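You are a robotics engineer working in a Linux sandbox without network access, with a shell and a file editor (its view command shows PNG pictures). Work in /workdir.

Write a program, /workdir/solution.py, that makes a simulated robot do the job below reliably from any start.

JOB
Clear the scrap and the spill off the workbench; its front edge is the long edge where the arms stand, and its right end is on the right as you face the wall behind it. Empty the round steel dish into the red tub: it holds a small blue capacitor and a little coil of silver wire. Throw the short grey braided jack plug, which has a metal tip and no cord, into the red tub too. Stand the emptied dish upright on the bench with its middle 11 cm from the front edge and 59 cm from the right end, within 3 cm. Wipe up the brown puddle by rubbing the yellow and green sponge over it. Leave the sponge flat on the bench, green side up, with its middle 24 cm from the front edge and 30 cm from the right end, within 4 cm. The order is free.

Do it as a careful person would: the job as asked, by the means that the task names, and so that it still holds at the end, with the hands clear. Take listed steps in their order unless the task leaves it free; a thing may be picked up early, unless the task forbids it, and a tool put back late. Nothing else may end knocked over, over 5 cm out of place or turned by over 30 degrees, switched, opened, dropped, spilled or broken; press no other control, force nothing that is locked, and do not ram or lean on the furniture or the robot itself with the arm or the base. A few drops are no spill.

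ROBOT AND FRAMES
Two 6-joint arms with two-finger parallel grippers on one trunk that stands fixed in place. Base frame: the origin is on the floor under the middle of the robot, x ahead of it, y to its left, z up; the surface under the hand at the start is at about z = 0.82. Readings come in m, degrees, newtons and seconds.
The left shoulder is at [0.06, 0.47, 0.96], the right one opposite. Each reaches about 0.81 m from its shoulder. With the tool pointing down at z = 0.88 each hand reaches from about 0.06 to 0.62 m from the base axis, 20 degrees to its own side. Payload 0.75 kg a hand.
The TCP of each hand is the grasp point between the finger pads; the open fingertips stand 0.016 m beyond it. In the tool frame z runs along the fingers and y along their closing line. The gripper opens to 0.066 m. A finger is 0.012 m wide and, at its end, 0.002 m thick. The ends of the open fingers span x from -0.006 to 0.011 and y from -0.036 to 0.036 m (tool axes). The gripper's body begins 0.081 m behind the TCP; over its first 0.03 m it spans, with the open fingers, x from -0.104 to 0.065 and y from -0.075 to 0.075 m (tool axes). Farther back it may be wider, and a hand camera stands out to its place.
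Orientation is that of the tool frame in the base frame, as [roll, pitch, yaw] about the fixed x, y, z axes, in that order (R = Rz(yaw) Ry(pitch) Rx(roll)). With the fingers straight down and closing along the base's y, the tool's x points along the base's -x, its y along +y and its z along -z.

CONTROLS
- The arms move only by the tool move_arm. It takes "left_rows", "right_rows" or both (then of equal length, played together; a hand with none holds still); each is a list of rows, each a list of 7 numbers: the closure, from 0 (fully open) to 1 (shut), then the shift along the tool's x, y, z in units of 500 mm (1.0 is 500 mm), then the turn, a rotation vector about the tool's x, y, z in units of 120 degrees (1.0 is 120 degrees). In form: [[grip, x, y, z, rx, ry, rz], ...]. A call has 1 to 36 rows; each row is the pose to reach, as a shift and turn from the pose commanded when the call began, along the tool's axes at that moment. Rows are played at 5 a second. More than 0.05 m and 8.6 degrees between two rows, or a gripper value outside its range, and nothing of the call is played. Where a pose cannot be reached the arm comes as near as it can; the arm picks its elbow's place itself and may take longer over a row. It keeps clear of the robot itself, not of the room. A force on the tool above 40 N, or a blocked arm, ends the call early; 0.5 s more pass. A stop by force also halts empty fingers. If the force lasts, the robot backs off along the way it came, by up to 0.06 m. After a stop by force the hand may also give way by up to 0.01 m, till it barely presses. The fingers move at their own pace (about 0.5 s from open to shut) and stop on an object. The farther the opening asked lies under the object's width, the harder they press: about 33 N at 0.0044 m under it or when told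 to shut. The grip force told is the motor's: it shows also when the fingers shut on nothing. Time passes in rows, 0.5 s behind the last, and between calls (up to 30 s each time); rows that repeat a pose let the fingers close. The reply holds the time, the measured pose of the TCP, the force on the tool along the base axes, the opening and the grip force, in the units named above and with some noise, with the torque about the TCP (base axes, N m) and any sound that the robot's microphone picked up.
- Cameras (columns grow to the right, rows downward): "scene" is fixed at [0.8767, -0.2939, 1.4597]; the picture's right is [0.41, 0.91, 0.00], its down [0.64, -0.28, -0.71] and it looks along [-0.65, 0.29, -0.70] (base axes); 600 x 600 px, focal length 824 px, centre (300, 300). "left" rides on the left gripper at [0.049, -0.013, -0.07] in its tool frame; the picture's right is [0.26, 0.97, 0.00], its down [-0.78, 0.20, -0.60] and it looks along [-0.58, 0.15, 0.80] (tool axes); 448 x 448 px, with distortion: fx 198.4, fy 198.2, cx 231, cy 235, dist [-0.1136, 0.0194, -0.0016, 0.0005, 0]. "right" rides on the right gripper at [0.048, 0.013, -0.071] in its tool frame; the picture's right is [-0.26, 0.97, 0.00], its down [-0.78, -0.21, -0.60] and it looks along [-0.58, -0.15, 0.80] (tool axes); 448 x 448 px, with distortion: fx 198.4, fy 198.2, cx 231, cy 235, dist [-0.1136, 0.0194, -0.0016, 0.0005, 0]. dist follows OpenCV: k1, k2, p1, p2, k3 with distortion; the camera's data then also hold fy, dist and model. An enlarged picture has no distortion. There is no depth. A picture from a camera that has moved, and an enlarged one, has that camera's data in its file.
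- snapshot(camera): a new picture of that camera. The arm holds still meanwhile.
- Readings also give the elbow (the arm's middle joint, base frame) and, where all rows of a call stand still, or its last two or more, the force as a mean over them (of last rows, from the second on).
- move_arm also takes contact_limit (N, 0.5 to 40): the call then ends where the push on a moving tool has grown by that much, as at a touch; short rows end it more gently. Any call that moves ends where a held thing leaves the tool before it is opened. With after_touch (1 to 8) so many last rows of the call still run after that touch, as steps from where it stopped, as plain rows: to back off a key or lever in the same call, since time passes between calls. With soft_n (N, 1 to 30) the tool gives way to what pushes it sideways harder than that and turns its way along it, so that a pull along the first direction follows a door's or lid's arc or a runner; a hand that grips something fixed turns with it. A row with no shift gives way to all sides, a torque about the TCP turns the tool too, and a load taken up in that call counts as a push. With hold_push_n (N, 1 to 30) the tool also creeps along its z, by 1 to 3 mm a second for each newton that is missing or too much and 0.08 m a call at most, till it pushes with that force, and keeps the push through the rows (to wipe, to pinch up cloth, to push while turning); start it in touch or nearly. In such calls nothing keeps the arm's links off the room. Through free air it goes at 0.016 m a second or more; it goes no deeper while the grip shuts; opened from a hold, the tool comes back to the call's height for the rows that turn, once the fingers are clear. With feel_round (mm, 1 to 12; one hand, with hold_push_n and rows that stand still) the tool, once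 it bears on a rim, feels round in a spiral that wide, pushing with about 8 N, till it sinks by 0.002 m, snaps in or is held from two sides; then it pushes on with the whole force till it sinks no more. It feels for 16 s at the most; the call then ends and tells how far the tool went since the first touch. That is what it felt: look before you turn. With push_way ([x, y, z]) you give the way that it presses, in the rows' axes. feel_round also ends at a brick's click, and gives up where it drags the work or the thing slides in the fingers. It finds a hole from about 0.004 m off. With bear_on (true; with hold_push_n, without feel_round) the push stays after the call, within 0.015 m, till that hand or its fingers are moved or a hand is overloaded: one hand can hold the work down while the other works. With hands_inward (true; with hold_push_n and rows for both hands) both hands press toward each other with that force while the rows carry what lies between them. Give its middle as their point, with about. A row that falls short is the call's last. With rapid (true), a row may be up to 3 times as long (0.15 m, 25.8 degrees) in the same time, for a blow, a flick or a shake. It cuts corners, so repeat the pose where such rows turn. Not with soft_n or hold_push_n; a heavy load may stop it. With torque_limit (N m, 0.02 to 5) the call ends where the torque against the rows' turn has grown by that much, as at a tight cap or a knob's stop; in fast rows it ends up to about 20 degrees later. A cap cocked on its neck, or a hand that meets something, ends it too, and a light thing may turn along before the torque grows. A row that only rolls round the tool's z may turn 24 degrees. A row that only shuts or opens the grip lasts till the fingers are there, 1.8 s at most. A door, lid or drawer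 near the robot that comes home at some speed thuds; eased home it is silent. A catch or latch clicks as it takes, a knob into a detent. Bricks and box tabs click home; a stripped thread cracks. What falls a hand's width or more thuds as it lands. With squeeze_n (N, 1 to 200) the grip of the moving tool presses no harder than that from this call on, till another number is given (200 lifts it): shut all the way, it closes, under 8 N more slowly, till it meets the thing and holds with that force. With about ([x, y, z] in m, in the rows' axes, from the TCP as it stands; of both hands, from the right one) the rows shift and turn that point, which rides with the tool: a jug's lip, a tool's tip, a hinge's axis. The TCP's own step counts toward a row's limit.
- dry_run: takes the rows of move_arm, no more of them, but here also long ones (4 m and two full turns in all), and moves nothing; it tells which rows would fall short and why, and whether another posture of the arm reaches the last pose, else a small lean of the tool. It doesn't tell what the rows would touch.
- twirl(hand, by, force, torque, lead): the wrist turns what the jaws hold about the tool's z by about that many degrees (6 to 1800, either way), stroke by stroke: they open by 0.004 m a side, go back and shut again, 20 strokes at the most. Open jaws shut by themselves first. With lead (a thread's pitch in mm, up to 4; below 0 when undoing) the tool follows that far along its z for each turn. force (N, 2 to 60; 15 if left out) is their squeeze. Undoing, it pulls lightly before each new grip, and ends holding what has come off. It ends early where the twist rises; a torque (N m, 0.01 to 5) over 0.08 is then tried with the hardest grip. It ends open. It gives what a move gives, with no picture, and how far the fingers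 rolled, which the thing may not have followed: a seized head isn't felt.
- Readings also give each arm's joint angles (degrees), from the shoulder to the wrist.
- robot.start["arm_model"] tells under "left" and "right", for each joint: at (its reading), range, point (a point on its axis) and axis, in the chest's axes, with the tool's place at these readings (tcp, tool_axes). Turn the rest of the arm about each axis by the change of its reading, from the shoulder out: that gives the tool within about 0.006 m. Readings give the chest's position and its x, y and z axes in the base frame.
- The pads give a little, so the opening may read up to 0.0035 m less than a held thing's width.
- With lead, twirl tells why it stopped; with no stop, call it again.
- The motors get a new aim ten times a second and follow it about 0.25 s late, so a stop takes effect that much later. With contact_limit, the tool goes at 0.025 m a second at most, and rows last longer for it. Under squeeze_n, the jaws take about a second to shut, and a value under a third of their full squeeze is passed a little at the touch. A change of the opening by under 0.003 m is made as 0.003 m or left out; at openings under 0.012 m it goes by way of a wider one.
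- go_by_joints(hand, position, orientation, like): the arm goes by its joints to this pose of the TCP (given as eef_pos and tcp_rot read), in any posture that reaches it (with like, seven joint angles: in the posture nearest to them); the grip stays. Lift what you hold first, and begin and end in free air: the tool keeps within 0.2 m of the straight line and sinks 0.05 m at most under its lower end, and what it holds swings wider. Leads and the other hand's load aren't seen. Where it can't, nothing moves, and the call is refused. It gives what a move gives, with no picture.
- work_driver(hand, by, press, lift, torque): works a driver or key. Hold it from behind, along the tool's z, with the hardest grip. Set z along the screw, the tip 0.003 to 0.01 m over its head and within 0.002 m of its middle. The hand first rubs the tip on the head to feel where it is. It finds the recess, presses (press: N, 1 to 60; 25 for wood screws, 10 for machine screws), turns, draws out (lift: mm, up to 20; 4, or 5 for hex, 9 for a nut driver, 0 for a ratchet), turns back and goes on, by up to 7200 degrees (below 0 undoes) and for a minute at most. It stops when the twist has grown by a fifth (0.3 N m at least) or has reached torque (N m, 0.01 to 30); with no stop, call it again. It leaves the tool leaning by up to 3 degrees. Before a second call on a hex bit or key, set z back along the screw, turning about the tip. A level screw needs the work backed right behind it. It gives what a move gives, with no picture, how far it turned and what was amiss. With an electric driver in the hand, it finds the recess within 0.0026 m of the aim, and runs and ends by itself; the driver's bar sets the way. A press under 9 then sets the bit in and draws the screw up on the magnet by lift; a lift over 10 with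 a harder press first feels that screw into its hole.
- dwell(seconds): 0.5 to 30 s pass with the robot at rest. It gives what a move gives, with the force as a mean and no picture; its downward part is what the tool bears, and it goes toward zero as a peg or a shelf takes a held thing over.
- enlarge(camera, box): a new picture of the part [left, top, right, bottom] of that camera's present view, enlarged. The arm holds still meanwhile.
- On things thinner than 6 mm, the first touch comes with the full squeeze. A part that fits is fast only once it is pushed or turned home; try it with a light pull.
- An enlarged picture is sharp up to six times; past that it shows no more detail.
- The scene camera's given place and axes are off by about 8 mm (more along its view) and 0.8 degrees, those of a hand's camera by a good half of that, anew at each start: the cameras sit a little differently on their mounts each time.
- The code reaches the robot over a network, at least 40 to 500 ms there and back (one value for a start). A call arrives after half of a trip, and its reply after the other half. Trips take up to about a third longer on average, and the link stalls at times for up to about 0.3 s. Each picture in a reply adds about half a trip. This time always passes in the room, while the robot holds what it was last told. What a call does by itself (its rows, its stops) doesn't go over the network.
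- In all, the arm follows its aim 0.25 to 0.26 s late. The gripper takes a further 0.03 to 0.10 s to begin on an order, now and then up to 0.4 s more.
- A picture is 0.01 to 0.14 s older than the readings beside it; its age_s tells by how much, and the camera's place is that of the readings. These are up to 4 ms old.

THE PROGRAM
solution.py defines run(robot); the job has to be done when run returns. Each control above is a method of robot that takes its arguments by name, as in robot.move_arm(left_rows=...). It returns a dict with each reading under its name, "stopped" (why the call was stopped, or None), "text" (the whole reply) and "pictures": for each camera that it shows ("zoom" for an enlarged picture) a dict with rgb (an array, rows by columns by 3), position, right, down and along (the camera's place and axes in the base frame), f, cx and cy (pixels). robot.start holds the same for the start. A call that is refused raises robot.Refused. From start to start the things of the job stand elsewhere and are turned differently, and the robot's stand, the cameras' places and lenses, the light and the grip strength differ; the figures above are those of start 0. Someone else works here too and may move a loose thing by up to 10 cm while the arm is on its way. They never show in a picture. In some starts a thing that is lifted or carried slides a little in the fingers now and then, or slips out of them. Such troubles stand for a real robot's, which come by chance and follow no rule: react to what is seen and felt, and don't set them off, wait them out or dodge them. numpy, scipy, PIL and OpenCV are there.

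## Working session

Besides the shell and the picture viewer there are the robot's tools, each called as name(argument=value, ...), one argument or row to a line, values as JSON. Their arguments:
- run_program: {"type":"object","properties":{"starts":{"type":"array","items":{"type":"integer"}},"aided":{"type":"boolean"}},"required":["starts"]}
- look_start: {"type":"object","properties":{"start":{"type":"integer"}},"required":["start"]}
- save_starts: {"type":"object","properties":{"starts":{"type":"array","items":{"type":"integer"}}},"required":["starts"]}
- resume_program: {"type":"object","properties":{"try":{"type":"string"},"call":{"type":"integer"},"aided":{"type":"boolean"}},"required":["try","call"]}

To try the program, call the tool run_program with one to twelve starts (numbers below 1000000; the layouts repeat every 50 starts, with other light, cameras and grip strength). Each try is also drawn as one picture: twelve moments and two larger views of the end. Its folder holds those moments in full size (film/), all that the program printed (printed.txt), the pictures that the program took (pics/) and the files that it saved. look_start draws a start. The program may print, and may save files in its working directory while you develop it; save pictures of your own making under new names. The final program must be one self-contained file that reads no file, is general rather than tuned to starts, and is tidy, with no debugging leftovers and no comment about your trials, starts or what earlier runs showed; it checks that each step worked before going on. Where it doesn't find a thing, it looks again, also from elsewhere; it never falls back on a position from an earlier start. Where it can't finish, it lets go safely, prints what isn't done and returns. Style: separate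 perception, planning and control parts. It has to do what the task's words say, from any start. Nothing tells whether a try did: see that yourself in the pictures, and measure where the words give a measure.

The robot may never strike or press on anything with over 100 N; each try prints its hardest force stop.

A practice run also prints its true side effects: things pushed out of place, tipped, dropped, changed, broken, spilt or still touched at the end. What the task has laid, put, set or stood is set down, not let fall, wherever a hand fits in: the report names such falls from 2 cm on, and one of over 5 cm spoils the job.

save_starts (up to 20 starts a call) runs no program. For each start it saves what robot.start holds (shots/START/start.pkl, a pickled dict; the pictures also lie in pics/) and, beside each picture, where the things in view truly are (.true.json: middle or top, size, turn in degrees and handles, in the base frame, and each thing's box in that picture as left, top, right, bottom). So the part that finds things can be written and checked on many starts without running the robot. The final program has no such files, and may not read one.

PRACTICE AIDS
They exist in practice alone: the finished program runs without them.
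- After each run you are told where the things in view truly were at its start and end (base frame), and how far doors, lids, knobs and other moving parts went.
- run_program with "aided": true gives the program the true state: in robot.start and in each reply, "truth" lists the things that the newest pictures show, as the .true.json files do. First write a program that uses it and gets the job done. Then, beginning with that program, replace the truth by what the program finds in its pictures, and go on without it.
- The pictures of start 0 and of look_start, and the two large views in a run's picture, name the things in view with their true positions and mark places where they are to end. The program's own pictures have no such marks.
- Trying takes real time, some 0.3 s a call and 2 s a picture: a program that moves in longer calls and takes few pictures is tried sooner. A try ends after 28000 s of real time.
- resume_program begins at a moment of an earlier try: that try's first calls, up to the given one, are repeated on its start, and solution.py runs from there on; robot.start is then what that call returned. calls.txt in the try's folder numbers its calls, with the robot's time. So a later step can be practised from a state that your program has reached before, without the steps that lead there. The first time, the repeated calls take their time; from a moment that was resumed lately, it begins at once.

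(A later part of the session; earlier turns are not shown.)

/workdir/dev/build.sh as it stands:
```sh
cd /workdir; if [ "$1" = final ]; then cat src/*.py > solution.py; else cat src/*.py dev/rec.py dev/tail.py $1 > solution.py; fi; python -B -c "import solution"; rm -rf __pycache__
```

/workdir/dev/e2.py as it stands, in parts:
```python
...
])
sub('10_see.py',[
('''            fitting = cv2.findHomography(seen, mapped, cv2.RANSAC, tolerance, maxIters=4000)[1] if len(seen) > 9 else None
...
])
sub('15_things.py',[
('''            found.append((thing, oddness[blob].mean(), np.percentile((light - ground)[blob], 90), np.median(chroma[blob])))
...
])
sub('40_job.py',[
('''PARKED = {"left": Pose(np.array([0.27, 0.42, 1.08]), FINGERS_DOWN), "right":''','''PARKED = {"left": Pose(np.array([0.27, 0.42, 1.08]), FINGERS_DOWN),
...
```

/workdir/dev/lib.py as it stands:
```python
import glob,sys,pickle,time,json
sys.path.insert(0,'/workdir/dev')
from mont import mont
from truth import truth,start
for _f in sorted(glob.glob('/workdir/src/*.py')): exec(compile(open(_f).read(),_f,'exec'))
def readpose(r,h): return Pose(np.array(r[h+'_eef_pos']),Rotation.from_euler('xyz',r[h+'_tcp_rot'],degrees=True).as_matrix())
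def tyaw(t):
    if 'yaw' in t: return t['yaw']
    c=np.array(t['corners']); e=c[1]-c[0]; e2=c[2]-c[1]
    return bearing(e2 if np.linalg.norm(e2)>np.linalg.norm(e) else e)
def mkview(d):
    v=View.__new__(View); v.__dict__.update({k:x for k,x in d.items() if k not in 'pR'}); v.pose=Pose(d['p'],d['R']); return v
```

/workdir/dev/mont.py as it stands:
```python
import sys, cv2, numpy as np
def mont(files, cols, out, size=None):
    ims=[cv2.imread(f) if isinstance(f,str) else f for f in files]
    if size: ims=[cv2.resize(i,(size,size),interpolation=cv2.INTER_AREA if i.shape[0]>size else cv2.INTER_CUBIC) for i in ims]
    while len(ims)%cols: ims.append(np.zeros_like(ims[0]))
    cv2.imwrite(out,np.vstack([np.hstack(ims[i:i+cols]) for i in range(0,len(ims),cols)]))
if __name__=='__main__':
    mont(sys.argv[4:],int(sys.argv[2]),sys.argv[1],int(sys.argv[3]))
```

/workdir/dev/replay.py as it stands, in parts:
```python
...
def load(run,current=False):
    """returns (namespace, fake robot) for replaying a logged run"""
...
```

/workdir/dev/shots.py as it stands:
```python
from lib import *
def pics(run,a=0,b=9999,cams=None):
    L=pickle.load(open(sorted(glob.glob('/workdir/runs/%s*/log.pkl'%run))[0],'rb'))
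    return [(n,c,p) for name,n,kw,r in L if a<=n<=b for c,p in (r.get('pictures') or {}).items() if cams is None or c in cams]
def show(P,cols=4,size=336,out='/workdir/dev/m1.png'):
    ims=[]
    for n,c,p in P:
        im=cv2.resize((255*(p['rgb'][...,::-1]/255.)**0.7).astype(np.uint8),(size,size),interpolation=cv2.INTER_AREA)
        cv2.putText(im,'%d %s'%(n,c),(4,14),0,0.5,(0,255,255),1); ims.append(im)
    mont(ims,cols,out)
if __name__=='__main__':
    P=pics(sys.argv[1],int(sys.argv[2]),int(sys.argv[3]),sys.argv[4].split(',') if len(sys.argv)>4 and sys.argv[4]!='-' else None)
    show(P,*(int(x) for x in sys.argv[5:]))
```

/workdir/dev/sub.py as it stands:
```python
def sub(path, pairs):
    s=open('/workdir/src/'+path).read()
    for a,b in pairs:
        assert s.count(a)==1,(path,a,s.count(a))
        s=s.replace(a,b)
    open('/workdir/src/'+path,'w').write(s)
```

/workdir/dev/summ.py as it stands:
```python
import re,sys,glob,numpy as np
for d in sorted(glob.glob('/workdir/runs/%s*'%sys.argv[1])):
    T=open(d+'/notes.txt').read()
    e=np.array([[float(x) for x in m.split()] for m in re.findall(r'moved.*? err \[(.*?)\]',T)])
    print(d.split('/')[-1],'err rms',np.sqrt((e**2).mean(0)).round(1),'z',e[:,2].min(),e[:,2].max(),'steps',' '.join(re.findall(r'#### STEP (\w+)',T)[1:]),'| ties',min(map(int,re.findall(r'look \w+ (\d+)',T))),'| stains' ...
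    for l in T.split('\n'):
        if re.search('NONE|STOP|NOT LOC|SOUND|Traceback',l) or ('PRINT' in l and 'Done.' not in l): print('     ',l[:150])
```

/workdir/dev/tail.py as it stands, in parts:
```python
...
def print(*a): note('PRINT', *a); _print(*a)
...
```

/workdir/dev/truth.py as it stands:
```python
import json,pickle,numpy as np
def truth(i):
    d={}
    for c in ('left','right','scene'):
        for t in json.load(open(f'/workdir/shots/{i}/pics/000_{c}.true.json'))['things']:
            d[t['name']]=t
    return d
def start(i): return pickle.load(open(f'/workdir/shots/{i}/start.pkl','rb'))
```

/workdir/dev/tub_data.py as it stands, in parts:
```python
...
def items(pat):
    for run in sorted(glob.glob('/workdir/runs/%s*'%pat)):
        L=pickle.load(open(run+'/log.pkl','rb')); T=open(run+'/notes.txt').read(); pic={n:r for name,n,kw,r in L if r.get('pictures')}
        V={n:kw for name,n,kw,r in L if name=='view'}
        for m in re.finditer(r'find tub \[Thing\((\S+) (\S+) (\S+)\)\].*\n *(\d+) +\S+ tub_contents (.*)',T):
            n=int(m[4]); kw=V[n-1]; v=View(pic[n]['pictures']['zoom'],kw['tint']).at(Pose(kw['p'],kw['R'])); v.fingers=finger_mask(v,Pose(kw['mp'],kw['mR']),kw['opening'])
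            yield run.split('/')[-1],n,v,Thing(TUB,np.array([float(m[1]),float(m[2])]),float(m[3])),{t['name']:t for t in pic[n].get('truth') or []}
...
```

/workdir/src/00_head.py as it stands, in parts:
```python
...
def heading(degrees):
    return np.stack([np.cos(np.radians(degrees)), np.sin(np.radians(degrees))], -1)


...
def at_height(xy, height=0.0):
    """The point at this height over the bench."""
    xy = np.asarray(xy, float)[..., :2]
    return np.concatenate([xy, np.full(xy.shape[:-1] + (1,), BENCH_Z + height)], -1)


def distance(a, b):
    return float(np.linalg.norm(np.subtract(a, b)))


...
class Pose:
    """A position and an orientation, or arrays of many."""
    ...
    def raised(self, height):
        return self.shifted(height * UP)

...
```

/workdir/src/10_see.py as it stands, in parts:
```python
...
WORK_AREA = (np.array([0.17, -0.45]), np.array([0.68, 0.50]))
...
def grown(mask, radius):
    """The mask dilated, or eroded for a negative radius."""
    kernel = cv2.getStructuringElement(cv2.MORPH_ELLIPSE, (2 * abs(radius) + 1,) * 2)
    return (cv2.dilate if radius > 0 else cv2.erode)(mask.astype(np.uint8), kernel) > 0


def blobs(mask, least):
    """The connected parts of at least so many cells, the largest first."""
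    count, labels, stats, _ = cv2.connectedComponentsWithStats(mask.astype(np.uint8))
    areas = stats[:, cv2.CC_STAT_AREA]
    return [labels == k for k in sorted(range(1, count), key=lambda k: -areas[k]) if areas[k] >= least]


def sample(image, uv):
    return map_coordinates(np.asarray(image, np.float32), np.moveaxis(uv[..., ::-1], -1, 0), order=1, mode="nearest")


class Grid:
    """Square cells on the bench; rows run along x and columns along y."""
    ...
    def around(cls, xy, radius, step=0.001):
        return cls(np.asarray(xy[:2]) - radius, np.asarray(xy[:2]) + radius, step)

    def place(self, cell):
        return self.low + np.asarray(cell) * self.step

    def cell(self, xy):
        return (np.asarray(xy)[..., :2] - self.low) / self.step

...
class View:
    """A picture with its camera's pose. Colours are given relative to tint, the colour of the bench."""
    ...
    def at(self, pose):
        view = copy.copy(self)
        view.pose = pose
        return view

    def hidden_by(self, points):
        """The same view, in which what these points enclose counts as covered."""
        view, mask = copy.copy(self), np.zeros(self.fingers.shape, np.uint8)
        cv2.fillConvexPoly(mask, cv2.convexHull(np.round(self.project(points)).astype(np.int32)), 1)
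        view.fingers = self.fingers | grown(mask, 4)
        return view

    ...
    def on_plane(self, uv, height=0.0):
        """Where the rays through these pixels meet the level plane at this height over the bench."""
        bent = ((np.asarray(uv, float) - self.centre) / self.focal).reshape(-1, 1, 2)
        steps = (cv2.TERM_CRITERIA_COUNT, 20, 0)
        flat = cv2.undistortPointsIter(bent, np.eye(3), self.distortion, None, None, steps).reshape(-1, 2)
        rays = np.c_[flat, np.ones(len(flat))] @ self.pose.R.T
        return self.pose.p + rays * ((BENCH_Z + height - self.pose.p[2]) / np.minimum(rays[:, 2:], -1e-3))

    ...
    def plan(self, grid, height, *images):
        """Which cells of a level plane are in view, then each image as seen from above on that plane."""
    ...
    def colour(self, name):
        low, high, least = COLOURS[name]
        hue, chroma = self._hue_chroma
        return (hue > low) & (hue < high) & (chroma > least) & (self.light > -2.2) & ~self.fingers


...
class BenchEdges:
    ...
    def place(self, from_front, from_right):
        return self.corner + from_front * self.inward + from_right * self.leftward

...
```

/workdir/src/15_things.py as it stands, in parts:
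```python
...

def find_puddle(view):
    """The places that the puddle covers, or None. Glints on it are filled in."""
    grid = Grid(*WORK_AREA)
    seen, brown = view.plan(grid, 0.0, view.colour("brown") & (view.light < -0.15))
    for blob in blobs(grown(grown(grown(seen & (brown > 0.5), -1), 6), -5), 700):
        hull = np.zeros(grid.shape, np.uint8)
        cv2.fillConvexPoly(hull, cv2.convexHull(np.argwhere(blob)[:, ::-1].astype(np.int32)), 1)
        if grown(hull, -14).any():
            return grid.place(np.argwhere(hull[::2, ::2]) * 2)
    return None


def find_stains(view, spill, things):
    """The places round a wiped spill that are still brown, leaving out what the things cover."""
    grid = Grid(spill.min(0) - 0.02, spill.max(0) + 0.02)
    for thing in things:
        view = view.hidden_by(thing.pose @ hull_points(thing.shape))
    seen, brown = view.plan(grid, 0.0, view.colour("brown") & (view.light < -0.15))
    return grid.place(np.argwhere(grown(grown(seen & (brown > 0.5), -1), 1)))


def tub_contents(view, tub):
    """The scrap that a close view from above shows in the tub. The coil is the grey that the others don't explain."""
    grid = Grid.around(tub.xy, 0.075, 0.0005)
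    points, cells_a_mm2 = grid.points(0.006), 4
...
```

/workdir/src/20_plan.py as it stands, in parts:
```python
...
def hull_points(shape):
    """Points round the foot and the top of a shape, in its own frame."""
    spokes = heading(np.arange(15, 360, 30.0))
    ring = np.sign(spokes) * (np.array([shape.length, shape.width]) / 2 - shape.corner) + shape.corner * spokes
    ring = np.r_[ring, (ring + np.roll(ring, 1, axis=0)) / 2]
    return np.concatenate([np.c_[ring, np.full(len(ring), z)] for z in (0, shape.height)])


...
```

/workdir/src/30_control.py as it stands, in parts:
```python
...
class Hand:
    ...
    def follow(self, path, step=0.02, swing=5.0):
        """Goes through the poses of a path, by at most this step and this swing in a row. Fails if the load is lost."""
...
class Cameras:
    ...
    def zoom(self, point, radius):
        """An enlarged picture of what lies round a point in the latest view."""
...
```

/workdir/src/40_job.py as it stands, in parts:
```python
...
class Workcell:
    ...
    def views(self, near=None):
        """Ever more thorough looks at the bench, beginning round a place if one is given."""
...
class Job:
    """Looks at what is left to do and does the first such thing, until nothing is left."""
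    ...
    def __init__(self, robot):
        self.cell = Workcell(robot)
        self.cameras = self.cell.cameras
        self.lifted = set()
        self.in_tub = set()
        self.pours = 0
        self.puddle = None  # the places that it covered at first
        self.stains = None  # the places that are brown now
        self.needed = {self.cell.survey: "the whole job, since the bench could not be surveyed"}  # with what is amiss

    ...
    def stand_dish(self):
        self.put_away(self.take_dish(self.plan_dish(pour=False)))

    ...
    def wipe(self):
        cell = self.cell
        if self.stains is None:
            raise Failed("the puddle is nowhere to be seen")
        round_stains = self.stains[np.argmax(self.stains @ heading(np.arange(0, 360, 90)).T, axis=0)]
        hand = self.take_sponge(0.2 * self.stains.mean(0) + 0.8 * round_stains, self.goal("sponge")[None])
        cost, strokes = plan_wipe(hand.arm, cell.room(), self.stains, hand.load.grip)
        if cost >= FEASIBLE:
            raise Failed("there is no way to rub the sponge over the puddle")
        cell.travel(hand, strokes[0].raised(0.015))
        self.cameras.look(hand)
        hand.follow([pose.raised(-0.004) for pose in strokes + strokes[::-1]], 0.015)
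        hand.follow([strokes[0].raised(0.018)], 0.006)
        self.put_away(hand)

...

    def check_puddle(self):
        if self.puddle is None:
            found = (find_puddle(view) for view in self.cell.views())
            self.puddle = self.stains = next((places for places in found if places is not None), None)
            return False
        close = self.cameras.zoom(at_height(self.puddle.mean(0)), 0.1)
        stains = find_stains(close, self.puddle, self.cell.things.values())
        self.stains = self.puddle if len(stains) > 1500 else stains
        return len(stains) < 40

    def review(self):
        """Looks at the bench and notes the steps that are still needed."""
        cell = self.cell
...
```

View /workdir/dev/m1.png

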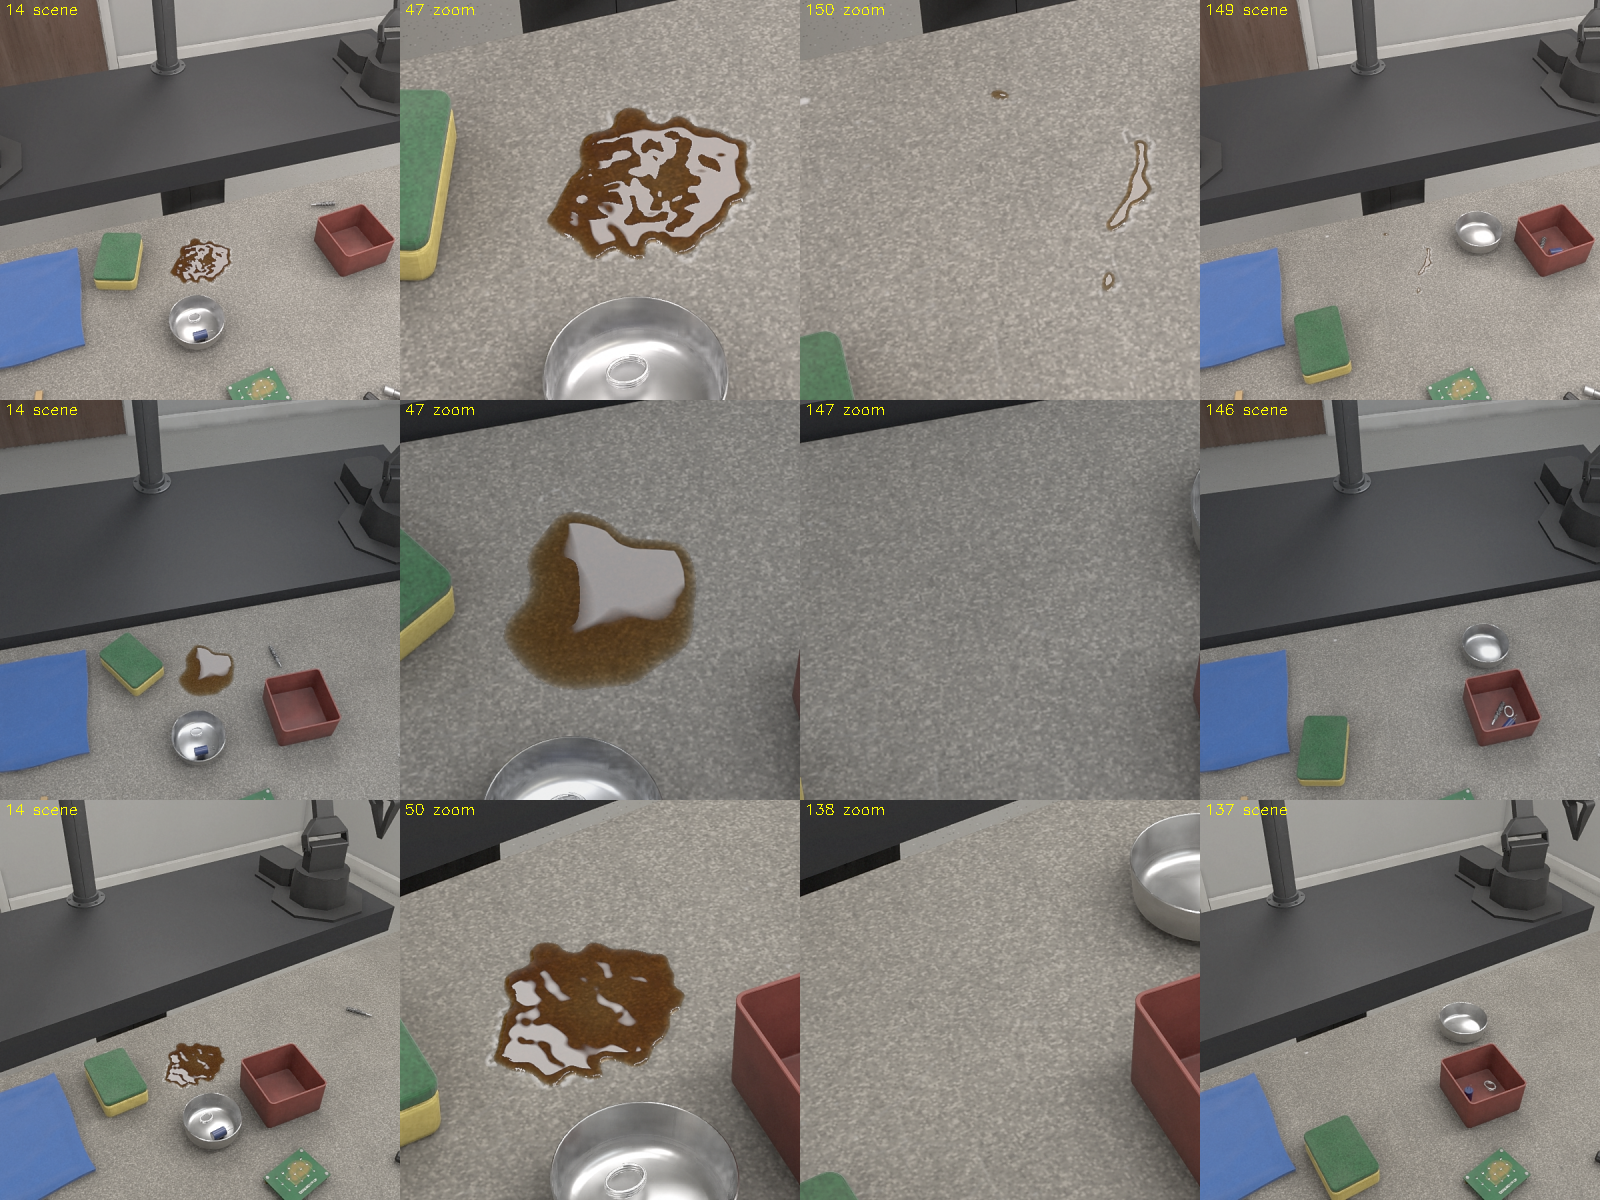

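```bash
cd /workdir/dev; cat > pud2.py <<'E'
import sys,re,glob
from shots import *
out={}
for d in sorted(glob.glob('/workdir/runs/01[3-9]_*')+glob.glob('/workdir/runs/02*_*')):
    if not __import__('os').path.exists(d+'/log.pkl'): continue
    ns=[int(l.split()[0]) for l in open(d+'/notes.txt') if 'find_stains' in l]
    if not ns: continue
    L=pickle.load(open(d+'/log.pkl','rb'))
    al=[(n,c,p) for name,n,kw,r in L for c,p in (r.get('pictures') or {}).items()]
    v=[kw for name,n,kw,r in L if name=='view' and kw['hand']=='scene'][-1]
    out[d.split('/')[-1]]=dict(pose=v,scene=[x for x in al if x[1]=='scene' and x[0]>10][0][2],first=[x for x in al if x[1]=='zoom' and x[0]==ns[0]][0][2],last=[x for x in al if x[1]=='zoom' and x[0]==ns[-1]][0][2])
pickle.dump(out,open('pud.pkl','wb'))
show([(int(k.split('start')[1]),k[:3],v['last']) for k,v in out.items()],8,200)
E
python pud2.py
```

```text
(no output)
```

View /workdir/dev/m1.png

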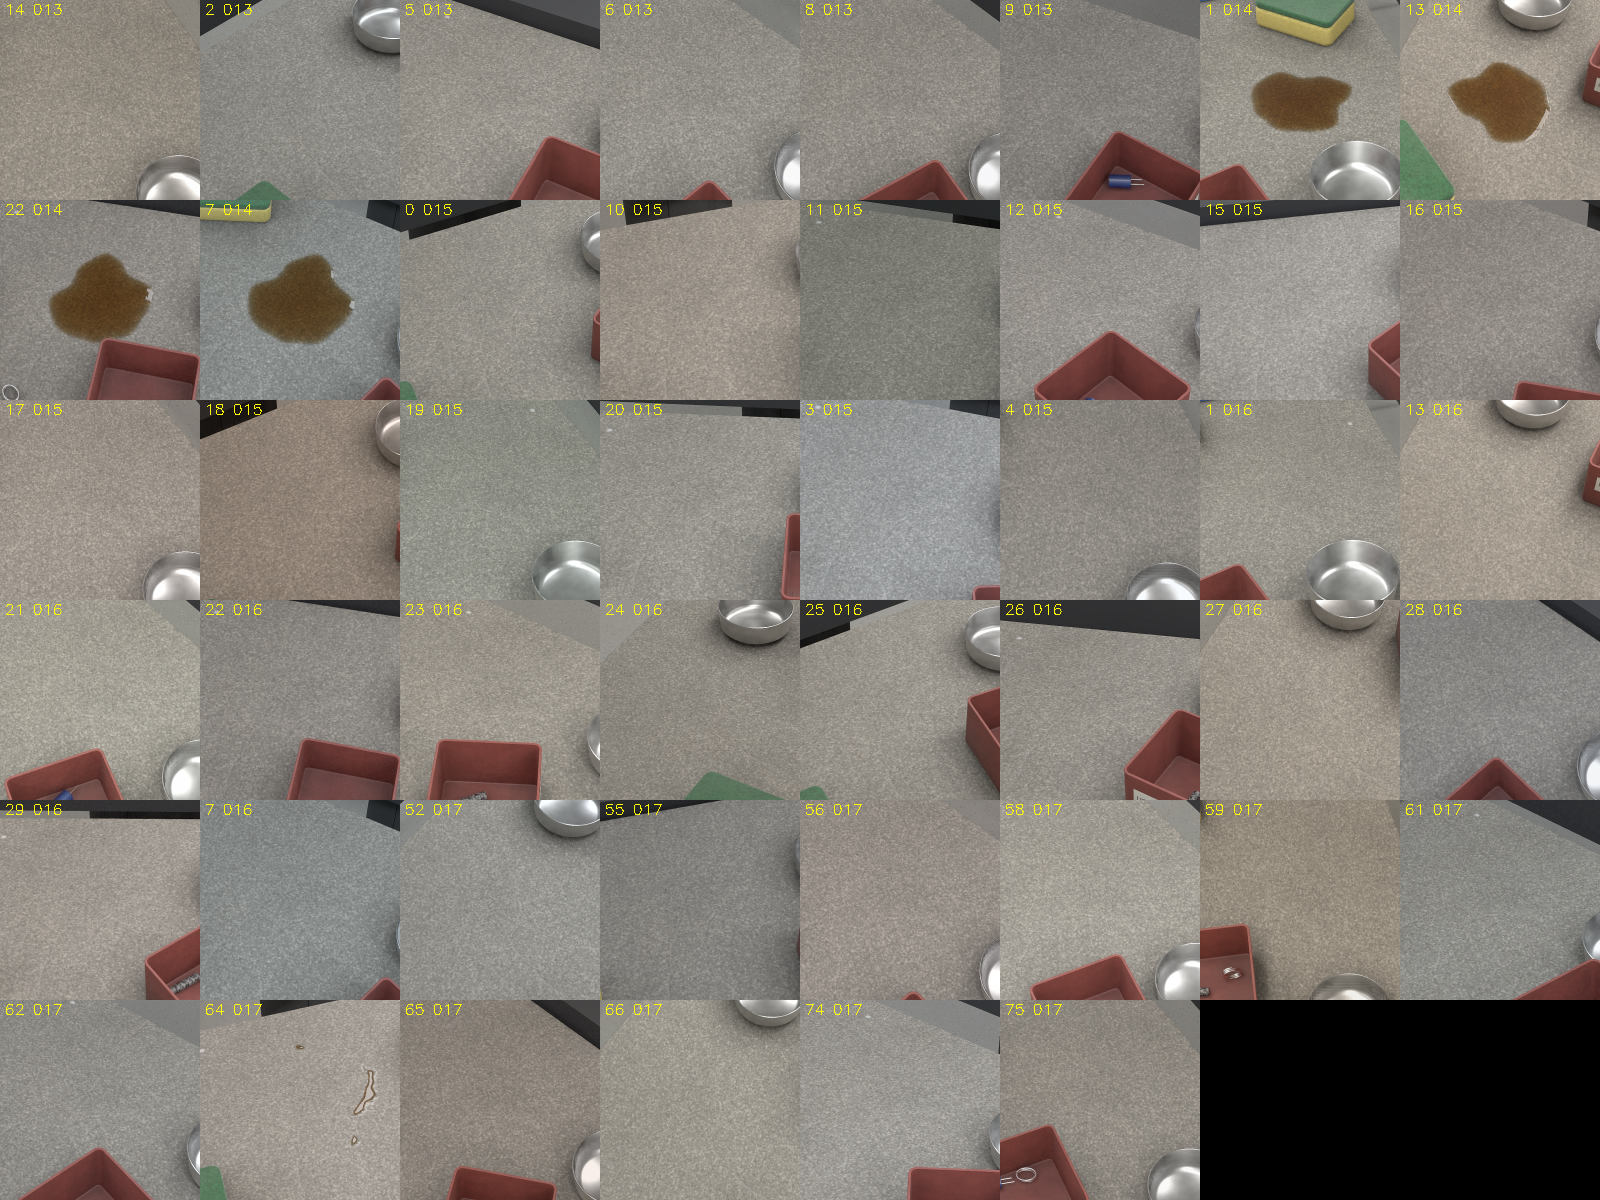

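```bash
cd /workdir/dev; cat > pud3.py <<'E'
from lib import *
D=pickle.load(open('pud.pkl','rb'))
def wet(view,grid,ch,lt,least):
    hue,chroma=view._hue_chroma
    m=(hue>35)&(hue<80)&(chroma>ch)&(view.light<lt)
    seen,b=view.plan(grid,0.0,m)
    b=seen&(b>0.5)
    out=np.zeros(grid.shape,np.uint8)
    for blob in blobs(grown(b,4),1):
        blob&=b
        if blob.sum()>=least: cv2.fillConvexPoly(out,cv2.convexHull(np.argwhere(blob)[:,::-1].astype(np.int32)),1)
    return b,out>0
ims=[]
for ch,lt in ((0.16,-0.15),(0.12,-0.08),(0.10,-0.05),(0.08,0.0)):
    res=[]
    for k,d in D.items():
        if k.startswith('014'): continue
        pose=Pose(d['pose']['p'],d['pose']['R'])
        r=[]
        for w in ('first','last'):
            v=View(d[w],d['pose']['tint']).at(pose)
            c=v.on_plane(np.array(v.rgb.shape[:2])/2)[0]
            g=Grid.around(c,0.09,0.0005)
            b,o=wet(v,g,ch,lt,16)
            r.append(o.sum()//4)
            if k=='017_start64':
                im=np.dstack(v.plan(g,0.0,*[v.rgb[...,i] for i in (2,1,0)])[1:]).astype(np.uint8); im[o]=im[o]*0.6+(0,100,0); im[b]=(0,0,255); ims.append(im)
        res.append((k.split('start')[1],*r))
    print(ch,lt,'first',np.percentile([r[1] for r in res],[0,10,50,90,100]),[(r[0],int(r[2])) for r in res if r[2]])
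mont(ims,4,'m1.png')
E
python pud3.py
```

```text
0.16 -0.15 first [7045.  7090.5 7167.  7521.1 8239. ] [('64', 727)]
0.12 -0.08 first [7120.  7156.3 7260.5 7624.4 8358. ] [('64', 749)]
0.1 -0.05 first [7153.  7166.6 7308.5 7683.9 8419. ] [('64', 764)]
0.08 0.0 first [7175.  7201.8 7368.  7789.4 8529. ] [('64', 779)]
```

View /workdir/dev/m1.png

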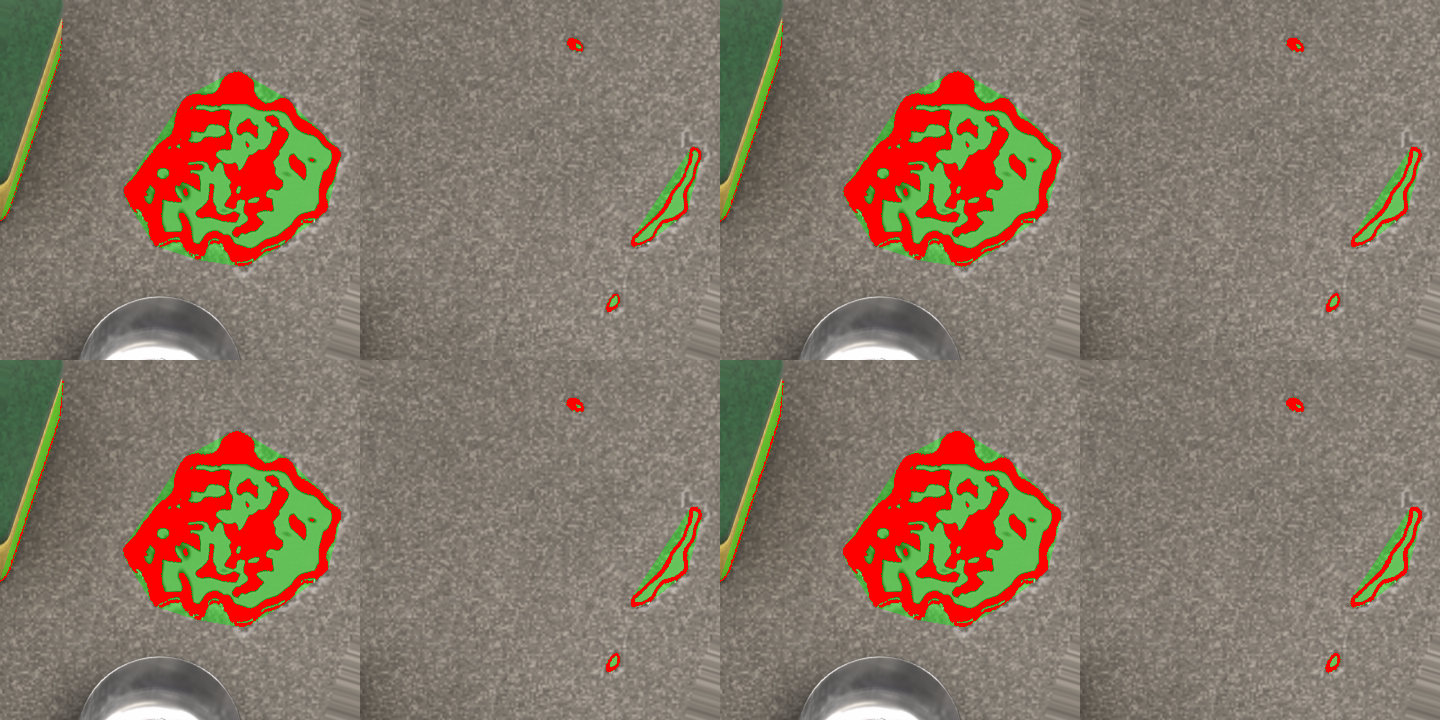

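```bash
cd /workdir/dev; cat > e3.py <<'E'
from sub import sub
sub('15_things.py',[
('''def find_puddle(view):
    """The places that the puddle covers, or None. Glints on it are filled in."""
    grid = Grid(*WORK_AREA)
    seen, brown = view.plan(grid, 0.0, view.colour("brown") & (view.light < -0.15))
    for blob in blobs(grown(grown(grown(seen & (brown > 0.5), -1), 6), -5), 700):
        hull = np.zeros(grid.shape, np.uint8)
        cv2.fillConvexPoly(hull, cv2.convexHull(np.argwhere(blob)[:, ::-1].astype(np.int32)), 1)
        if grown(hull, -14).any():
            return grid.place(np.argwhere(hull[::2, ::2]) * 2)
    return None


def find_stains(view, spill, things):
    """The places round a wiped spill that are still brown, leaving out what the things cover."""
    grid = Grid(spill.min(0) - 0.02, spill.max(0) + 0.02)
    for thing in things:
        view = view.hidden_by(thing.pose @ hull_points(thing.shape))
    seen, brown = view.plan(grid, 0.0, view.colour("brown") & (view.light < -0.15))
    return grid.place(np.argwhere(grown(grown(seen & (brown > 0.5), -1), 1)))
''','''def find_puddle(view):
    """The places that the puddle covers, one for each square millimetre, or None."""
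    grid = Grid(*WORK_AREA)
    seen, brown = view.plan(grid, 0.0, view.colour("brown") & (view.light < -0.15))
    for blob in blobs(grown(grown(grown(seen & (brown > 0.5), -1), 6), -5), 700):
        if grown(filled(blob), -14).any():
            return grid.place(np.argwhere(filled(blob)))
    return None


def find_stains(view, near, things):
    """The wet places round a point, one for each square millimetre, leaving out what the things cover.

    Where the liquid glares, only a thin rim is brown, so each patch is filled in.
    """
    grid = Grid.around(near, 0.09, 0.0005)
    for thing in things:
        view = view.hidden_by(thing.pose @ hull_points(thing.shape))
    seen, brown = view.plan(grid, 0.0, view.colour("brown") & (view.light < -0.1))
    brown, wet = grown(seen, -8) & (brown > 0.5), np.zeros(grid.shape, bool)
    for blob in blobs(grown(brown, 4), 200):
        wet |= filled(blob & brown)
    return grid.place(2 * np.argwhere(wet[::2, ::2]))
'''),
])
sub('10_see.py',[
('''def sample(image, uv):''','''def filled(mask):
    """The convex hull of a mask."""
    hull = cv2.convexHull(np.argwhere(mask)[:, ::-1].astype(np.int32))
    return cv2.fillConvexPoly(np.zeros(mask.shape, np.uint8), hull, 1) > 0


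def sample(image, uv):'''),
])
sub('40_job.py',[
('''    def check_puddle(self):
        if self.puddle is None:
            found = (find_puddle(view) for view in self.cell.views())
            self.puddle = self.stains = next((places for places in found if places is not None), None)
            return False
        close = self.cameras.zoom(at_height(self.puddle.mean(0)), 0.1)
        stains = find_stains(close, self.puddle, self.cell.things.values())
        self.stains = self.puddle if len(stains) > 1500 else stains
        return len(stains) < 40
''','''    def check_puddle(self):
        """Notes what there is to wipe, and says whether the puddle is gone. Much of it may lie hidden, so then all counts."""
        if self.puddle is None:
            found = (find_puddle(view) for view in self.cell.views())
            self.puddle = next((places for places in found if places is not None), None)
        if self.puddle is None:
            return False
        middle = self.puddle.mean(0)
        stains = find_stains(self.cameras.zoom(at_height(middle), 0.11), middle, self.cell.things.values())
        self.stains = stains if self.rubbed and len(stains) < 1500 else np.r_[self.puddle, stains]
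        return len(self.stains) < 70
'''),
('''        self.stains = None  # the places that are brown now
''','''        self.stains = None  # the places that are to be wiped
        self.rubbed = False
'''),
('''        hand.follow([strokes[0].raised(0.018)], 0.006)
''','''        self.rubbed = True
        hand.follow([strokes[0].raised(0.018)], 0.006)
'''),
])
E
python e3.py; sed -i 's/"""Notes what there is to wipe, and says whether the puddle is gone. Much of it may lie hidden, so then all counts."""/"""Says whether the puddle is gone, and notes what is to be wiped: the rests if they are small, or else all."""/' ../src/40_job.py
cat > pud4.py <<'E'
from lib import *
D=pickle.load(open('pud.pkl','rb'))
for k,d in D.items():
    pose=Pose(d['pose']['p'],d['pose']['R']); tint=d['pose']['tint']
    sc=View(d['scene'],tint).at(pose); p=find_puddle(sc)
    th=[f(sc)[0] for f in (find_tubs,find_dishes,find_sponges) if f(sc)]
    s=find_stains(View(d['first'],tint).at(pose),p.mean(0),th)
    far=np.linalg.norm(s-s.mean(0),axis=1).max()
    print(k[9:],len(p),len(s),'r%.0f'%(far*1000),'off%.0f'%(1000*distance(p.mean(0),s.mean(0))),len(find_stains(View(d['last'],tint).at(pose),p.mean(0),[])),end=' | ')
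E
python pud4.py
```

```text
14 6975 7121 r55 off0 0 | 2 6648 7129 r55 off1 0 | 5 7109 7180 r55 off0 0 | 6 7115 7165 r55 off0 0 | 8 7119 7164 r55 off0 0 | 9 6976 7067 r54 off0 0 | 1 7117 7210 r55 off0 7218 | 13 6841 7038 r54 off0 7034 | 22 6876 7038 r55 off1 7137 | 7 7068 7170 r55 off0 7206 | 0 7118 7190 r55 off0 0 | 10 7030 7122 r54 off0 0 | 11 7039 7135 r54 off0 0 | 12 6873 7077 r55 off1 0 | 15 6927 7088 r54 off0 0 | 16 6755 7124 r55 off0 0 | 17 7098 7164 r55 off0 0 | 18 7117 7195 r54 off0 0 | 19 7012 7174 r55 off0 0 | 20 6658 7123 r55 off1 0 | 3 6969 7118 r54 off0 0 | 4 6791 7150 r55 off0 0 | 1 7118 7216 r55 off0 0 | 13 6846 7040 r54 off0 0 | 21 7016 7149 r64 off0 0 | 22 6872 7036 r55 off1 0 | 23 7176 7225 r55 off0 0 | 24 6981 7134 r55 off0 0 | 25 5365 7076 r55 off10 0 | 26 7145 7192 r55 off0 0 | 27 7102 7164 r54 off0 0 | 28 6829 7147 r55 off0 0 | 29 6963 7131 r55 off0 0 | 7 7092 7178 r55 off0 0 | 52 6780 7132 r55 off0 0 | 55 7086 7183 r54 off0 0 | 56 7195 7218 r54 off0 0 | 58 7044 7134 r55 off0 0 | 59 7070 7188 r54 off0 0 | 61 7174 7199 r54 off0 0 | 62 6910 7095 r55 off0 0 | 64 2559 7123 r55 off27 727 | 65 7155 7193 r55 off0 0 | 66 6793 7096 r55 off1 0 | 74 6935 7099 r55 off0 0 | 75 6914 7141 r55 off0 0 | 
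```

```bash
cd /workdir/dev; cat exp_spill.py; cat > exp_half.py <<'E'
_pw = plan_wipe; _calls = []
def plan_wipe(arm, room, spill, grip):
    if not _calls:
        d = heading(float(int(spill[0, 0] * 1e5) % 360)); t = spill @ d
        spill = spill[t < np.percentile(t, 25)]
    _calls.append(1)
    return _pw(arm, room, spill, grip)
_init = Job.__init__
def init(self, robot):
    _init(self, robot); self.in_tub = {'plug', 'capacitor', 'coil'}; self.stand_dish = lambda: None
    self.stand_dish.__name__ = 'noop'
Job.__init__ = init
E
cd ..; sh dev/build.sh dev/exp_half.py
```

```text
_pp = plan_pour
_ed = Job.empty_dish
FAKE = []
def empty_dish(self):
    FAKE[:] = [self.cell.things['dish'].xy + (-0.01, -0.02)] if not self.pours else []
    if self.pours: raise KeyboardInterrupt
    return _ed(self)
Job.empty_dish = empty_dish
def plan_pour(arm, room, tub, grip):
    return _pp(arm, room.plus(tub), replace(tub, xy=FAKE[0]), grip) if FAKE else _pp(arm, room, tub, grip)
```

run_program(
  starts=[64,55,70],
  aided=true,
)

```text
start 64: the program ran to its end; ended at 245 s after 98 calls; force stops 0; side effects: none; picture: runs/018_start64/film.png
truly, at the start (base frame, m): blue capacitor middle [0.547, -0.124, 0.83], turned -90.0 degrees; red battery recycling tub middle [0.462, 0.154, 0.847], turned -175.0 degrees; tinned wire coil middle [0.515, -0.13, 0.827], turned -90.0 degrees; braided jack plug middle [0.351, 0.16, 0.824], turned -103.0 degrees; steel dish middle [0.53, -0.13, 0.834], turned -90.0 degrees; sponge middle [0.383, -0.22, 0.836]; bench cleaner bottle trigger middle [0.6, -0.439, 1.0], turned to -0.0 degrees (shut 0.0, open 20.0); microfibre cloth middle [0.418, -0.382, 0.823], its own corners [[0.325, -0.285, 0.823],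 [0.319, -0.47, 0.823], [0.505, -0.477, 0.823], [0.511, -0.291, 0.823]], 100% lying open; bench cleaner bottle middle [0.6, -0.47, 0.932], turned -90.0 degrees; flux brush middle [0.631, -0.37, 0.828], turned -10.0 degrees; flux pen's cap middle [0.692, -0.231, 0.826], turned 0.0 degrees; flux pen middle [0.692, -0.184, 0.826], turned 0.0 degrees; soldering iron middle [0.786, -0.25, 0.9], turned 0.0 degrees; green filter board middle [0.65, -0.08, 0.826], turned -82.0 degrees; soldering iron's cord middle [0.792, -0.267, 0.845]; solder reel middle [0.778, -0.167, 0.834], turned -90.0 degrees
truly, at the end (base frame, m): blue capacitor middle [0.547, -0.124, 0.83], turned -90.0 degrees; red battery recycling tub middle [0.462, 0.154, 0.847], turned -175.0 degrees; tinned wire coil middle [0.515, -0.13, 0.827], turned -90.0 degrees; braided jack plug middle [0.351, 0.16, 0.824], turned -103.0 degrees; steel dish middle [0.53, -0.13, 0.834], turned -90.0 degrees; workbench front strip top [0.415, 0.35, 0.82], turned -90.0 degrees; sponge middle [0.53, -0.241, 0.836]; microfibre cloth middle [0.418, -0.382, 0.823], its own corners [[0.325, -0.285, 0.823], [0.319, -0.47, 0.823], [0.505, -0.477, 0.823], [0.511, -0.291, 0.823]], 100% lying open; bench cleaner bottle trigger middle [0.6, -0.439, 1.0], turned to -0.0 degrees (shut 0.0, open 20.0); bench cleaner bottle middle [0.6, -0.47, 0.932], turned -90.0 degrees
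truly, parts that move: bench cleaner bottle trigger turns from 0 (shut) to 20 (open) degrees: -0 at the start, -0 to -0 on the way, -0 at the end
Not done: the dish doesn't stand at its place.

start 55: the program ran to its end; ended at 215 s after 92 calls; force stops 0; side effects: none; picture: runs/018_start55/film.png
truly, at the start (base frame, m): blue capacitor middle [0.447, -0.024, 0.83], turned -90.0 degrees; red battery recycling tub middle [0.42, 0.13, 0.847], turned -90.0 degrees; tinned wire coil middle [0.415, -0.03, 0.827], turned -90.0 degrees; braided jack plug middle [0.31, 0.132, 0.824], turned 7.0 degrees; steel dish middle [0.43, -0.03, 0.834], turned -90.0 degrees; workbench front strip top [0.315, 0.45, 0.82], turned -90.0 degrees; sponge middle [0.278, -0.11, 0.836]; bench cleaner bottle trigger middle [0.5, -0.339, 1.0], turned to -0.0 degrees (shut 0.0, open 20.0); microfibre cloth middle [0.318, -0.282, 0.823], its own corners [[0.225, -0.184, 0.823], [0.219, -0.37, 0.823], [0.405, -0.377, 0.823], [0.411, -0.191, 0.823]], 100% lying open; bench cleaner bottle middle [0.5, -0.37, 0.932], turned -90.0 degrees; green filter board middle [0.55, 0.02, 0.826], turned -82.0 degrees; battery pack middle [0.555, 0.343, 0.829], turned -89.0 degrees; back cover middle [0.56, 0.334, 0.824], turned -89.0 degrees; flux brush middle [0.531, -0.27, 0.828], turned -10.0 degrees; flux pen's cap middle [0.592, -0.131, 0.826], turned 0.0 degrees; small hex driver middle [0.643, 0.178, 0.826], turned -154.0 degrees
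truly, at the end (base frame, m): blue capacitor middle [0.447, -0.024, 0.83], turned -90.0 degrees; red battery recycling tub middle [0.42, 0.13, 0.847], turned -90.0 degrees; tinned wire coil middle [0.415, -0.03, 0.827], turned -90.0 degrees; braided jack plug middle [0.31, 0.132, 0.824], turned 7.0 degrees; steel dish middle [0.43, -0.03, 0.834], turned -90.0 degrees; workbench front strip top [0.315, 0.45, 0.82], turned -90.0 degrees; sponge middle [0.423, -0.143, 0.836]; bench cleaner bottle trigger middle [0.5, -0.339, 1.0], turned to -0.0 degrees (shut 0.0, open 20.0); bench cleaner bottle middle [0.5, -0.37, 0.932], turned -90.0 degrees; microfibre cloth middle [0.318, -0.282, 0.823], its own corners [[0.225, -0.184, 0.823], [0.219, -0.37, 0.823], [0.405, -0.377, 0.823], [0.411, -0.191, 0.823]], 100% lying open; open radio middle [0.56, 0.506, 0.845], turned -90.0 degrees; battery pack middle [0.555, 0.343, 0.829], turned -89.0 degrees; back cover middle [0.56, 0.334, 0.824], turned -89.0 degrees; flux brush middle [0.531, -0.27, 0.828], turned -10.0 degrees; silicone work mat middle [0.618, 0.442, 0.822], turned -87.0 degrees
truly, parts that move: bench cleaner bottle trigger turns from 0 (shut) to 20 (open) degrees: -0 at the start, -0 to -0 on the way, -0 at the end
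Not done: the dish doesn't stand at its place.

start 70: the program ran to its end; ended at 131 s after 59 calls; force stops 0; side effects: none; picture: runs/018_start70/film.png
truly, at the start (base frame, m): blue capacitor middle [0.497, -0.124, 0.83], turned -90.0 degrees; red battery recycling tub middle [0.46, 0.042, 0.847], turned -1.0 degrees; tinned wire coil middle [0.465, -0.13, 0.827], turned -90.0 degrees; braided jack plug middle [0.48, 0.263, 0.824], turned -113.0 degrees; steel dish middle [0.48, -0.13, 0.834], turned -90.0 degrees; workbench front strip top [0.365, 0.35, 0.82], turned -90.0 degrees; sponge middle [0.315, -0.24, 0.836]; microfibre cloth middle [0.368, -0.382, 0.823], its own corners [[0.275, -0.284, 0.823], [0.269, -0.47, 0.823], [0.455, -0.477, 0.823], [0.461, -0.291, 0.823]], 100% lying open; bench cleaner bottle middle [0.55, -0.47, 0.932], turned -90.0 degrees; green filter board middle [0.6, -0.08, 0.826], turned -82.0 degrees; battery pack middle [0.605, 0.243, 0.829], turned -89.0 degrees
truly, at the end (base frame, m): blue capacitor middle [0.497, -0.124, 0.83], turned -90.0 degrees; red battery recycling tub middle [0.46, 0.042, 0.847], turned -1.0 degrees; tinned wire coil middle [0.465, -0.13, 0.827], turned -90.0 degrees; braided jack plug middle [0.48, 0.263, 0.824], turned -113.0 degrees; steel dish middle [0.48, -0.13, 0.834], turned -90.0 degrees; workbench front strip top [0.365, 0.35, 0.82], turned -90.0 degrees; sponge middle [0.481, -0.24, 0.836]; bench cleaner bottle trigger middle [0.55, -0.439, 1.0], turned to -0.0 degrees (shut 0.0, open 20.0); microfibre cloth middle [0.368, -0.382, 0.823], its own corners [[0.275, -0.284, 0.823], [0.269, -0.47, 0.823], [0.455, -0.477, 0.823], [0.461, -0.291, 0.823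]], 100% lying open; bench cleaner bottle middle [0.55, -0.47, 0.932], turned -90.0 degrees; open radio middle [0.61, 0.406, 0.845], turned -90.0 degrees; flux brush middle [0.581, -0.37, 0.828], turned -10.0 degrees
truly, parts that move: bench cleaner bottle trigger turns from 0 (shut) to 20 (open) degrees: -0 at the start, -0 to -0 on the way, -0 at the end
Not done: the dish doesn't stand at its place.
```

```bash
cd /workdir/dev; python summ.py 018 | grep stains | cut -c1-170; cat > pud5.py <<'E'
import sys,glob
from shots import *
P=[]
for d in sorted(glob.glob('/workdir/runs/%s*'%sys.argv[1])):
    ns=[int(l.split()[0]) for l in open(d+'/notes.txt') if 'find_stains' in l][-3:]
    L=pickle.load(open(d+'/log.pkl','rb'))
    P+=[(n,c,p) for name,n,kw,r in L for c,p in (r.get('pictures') or {}).items() if c=='zoom' and n in ns]
show(P,9,170)
E
python pud5.py 018; cd ..; sh dev/build.sh dev/exp_spill.py
```

```text
018_start55 err rms [2.3 1.2 2.5] z -10.3 2.8 steps noop noop noop noop noop wipe wipe | ties 45 | stains ['7156', '7162', '7167', '7162', '7168', '7167', '801', '0']
018_start64 err rms [2.1 1.8 2.3] z -8.5 3.8 steps noop noop noop noop noop wipe wipe | ties 45 | stains ['7116', '7114', '7118', '7115', '7116', '7116', '2500', '0']
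018_start70 err rms [1.2 1.4 1.8] z -3.5 5.0 steps noop noop noop noop noop wipe | ties 63 | stains ['3042', '3056', '3067', '3063', '3081', '3036', '0']
```

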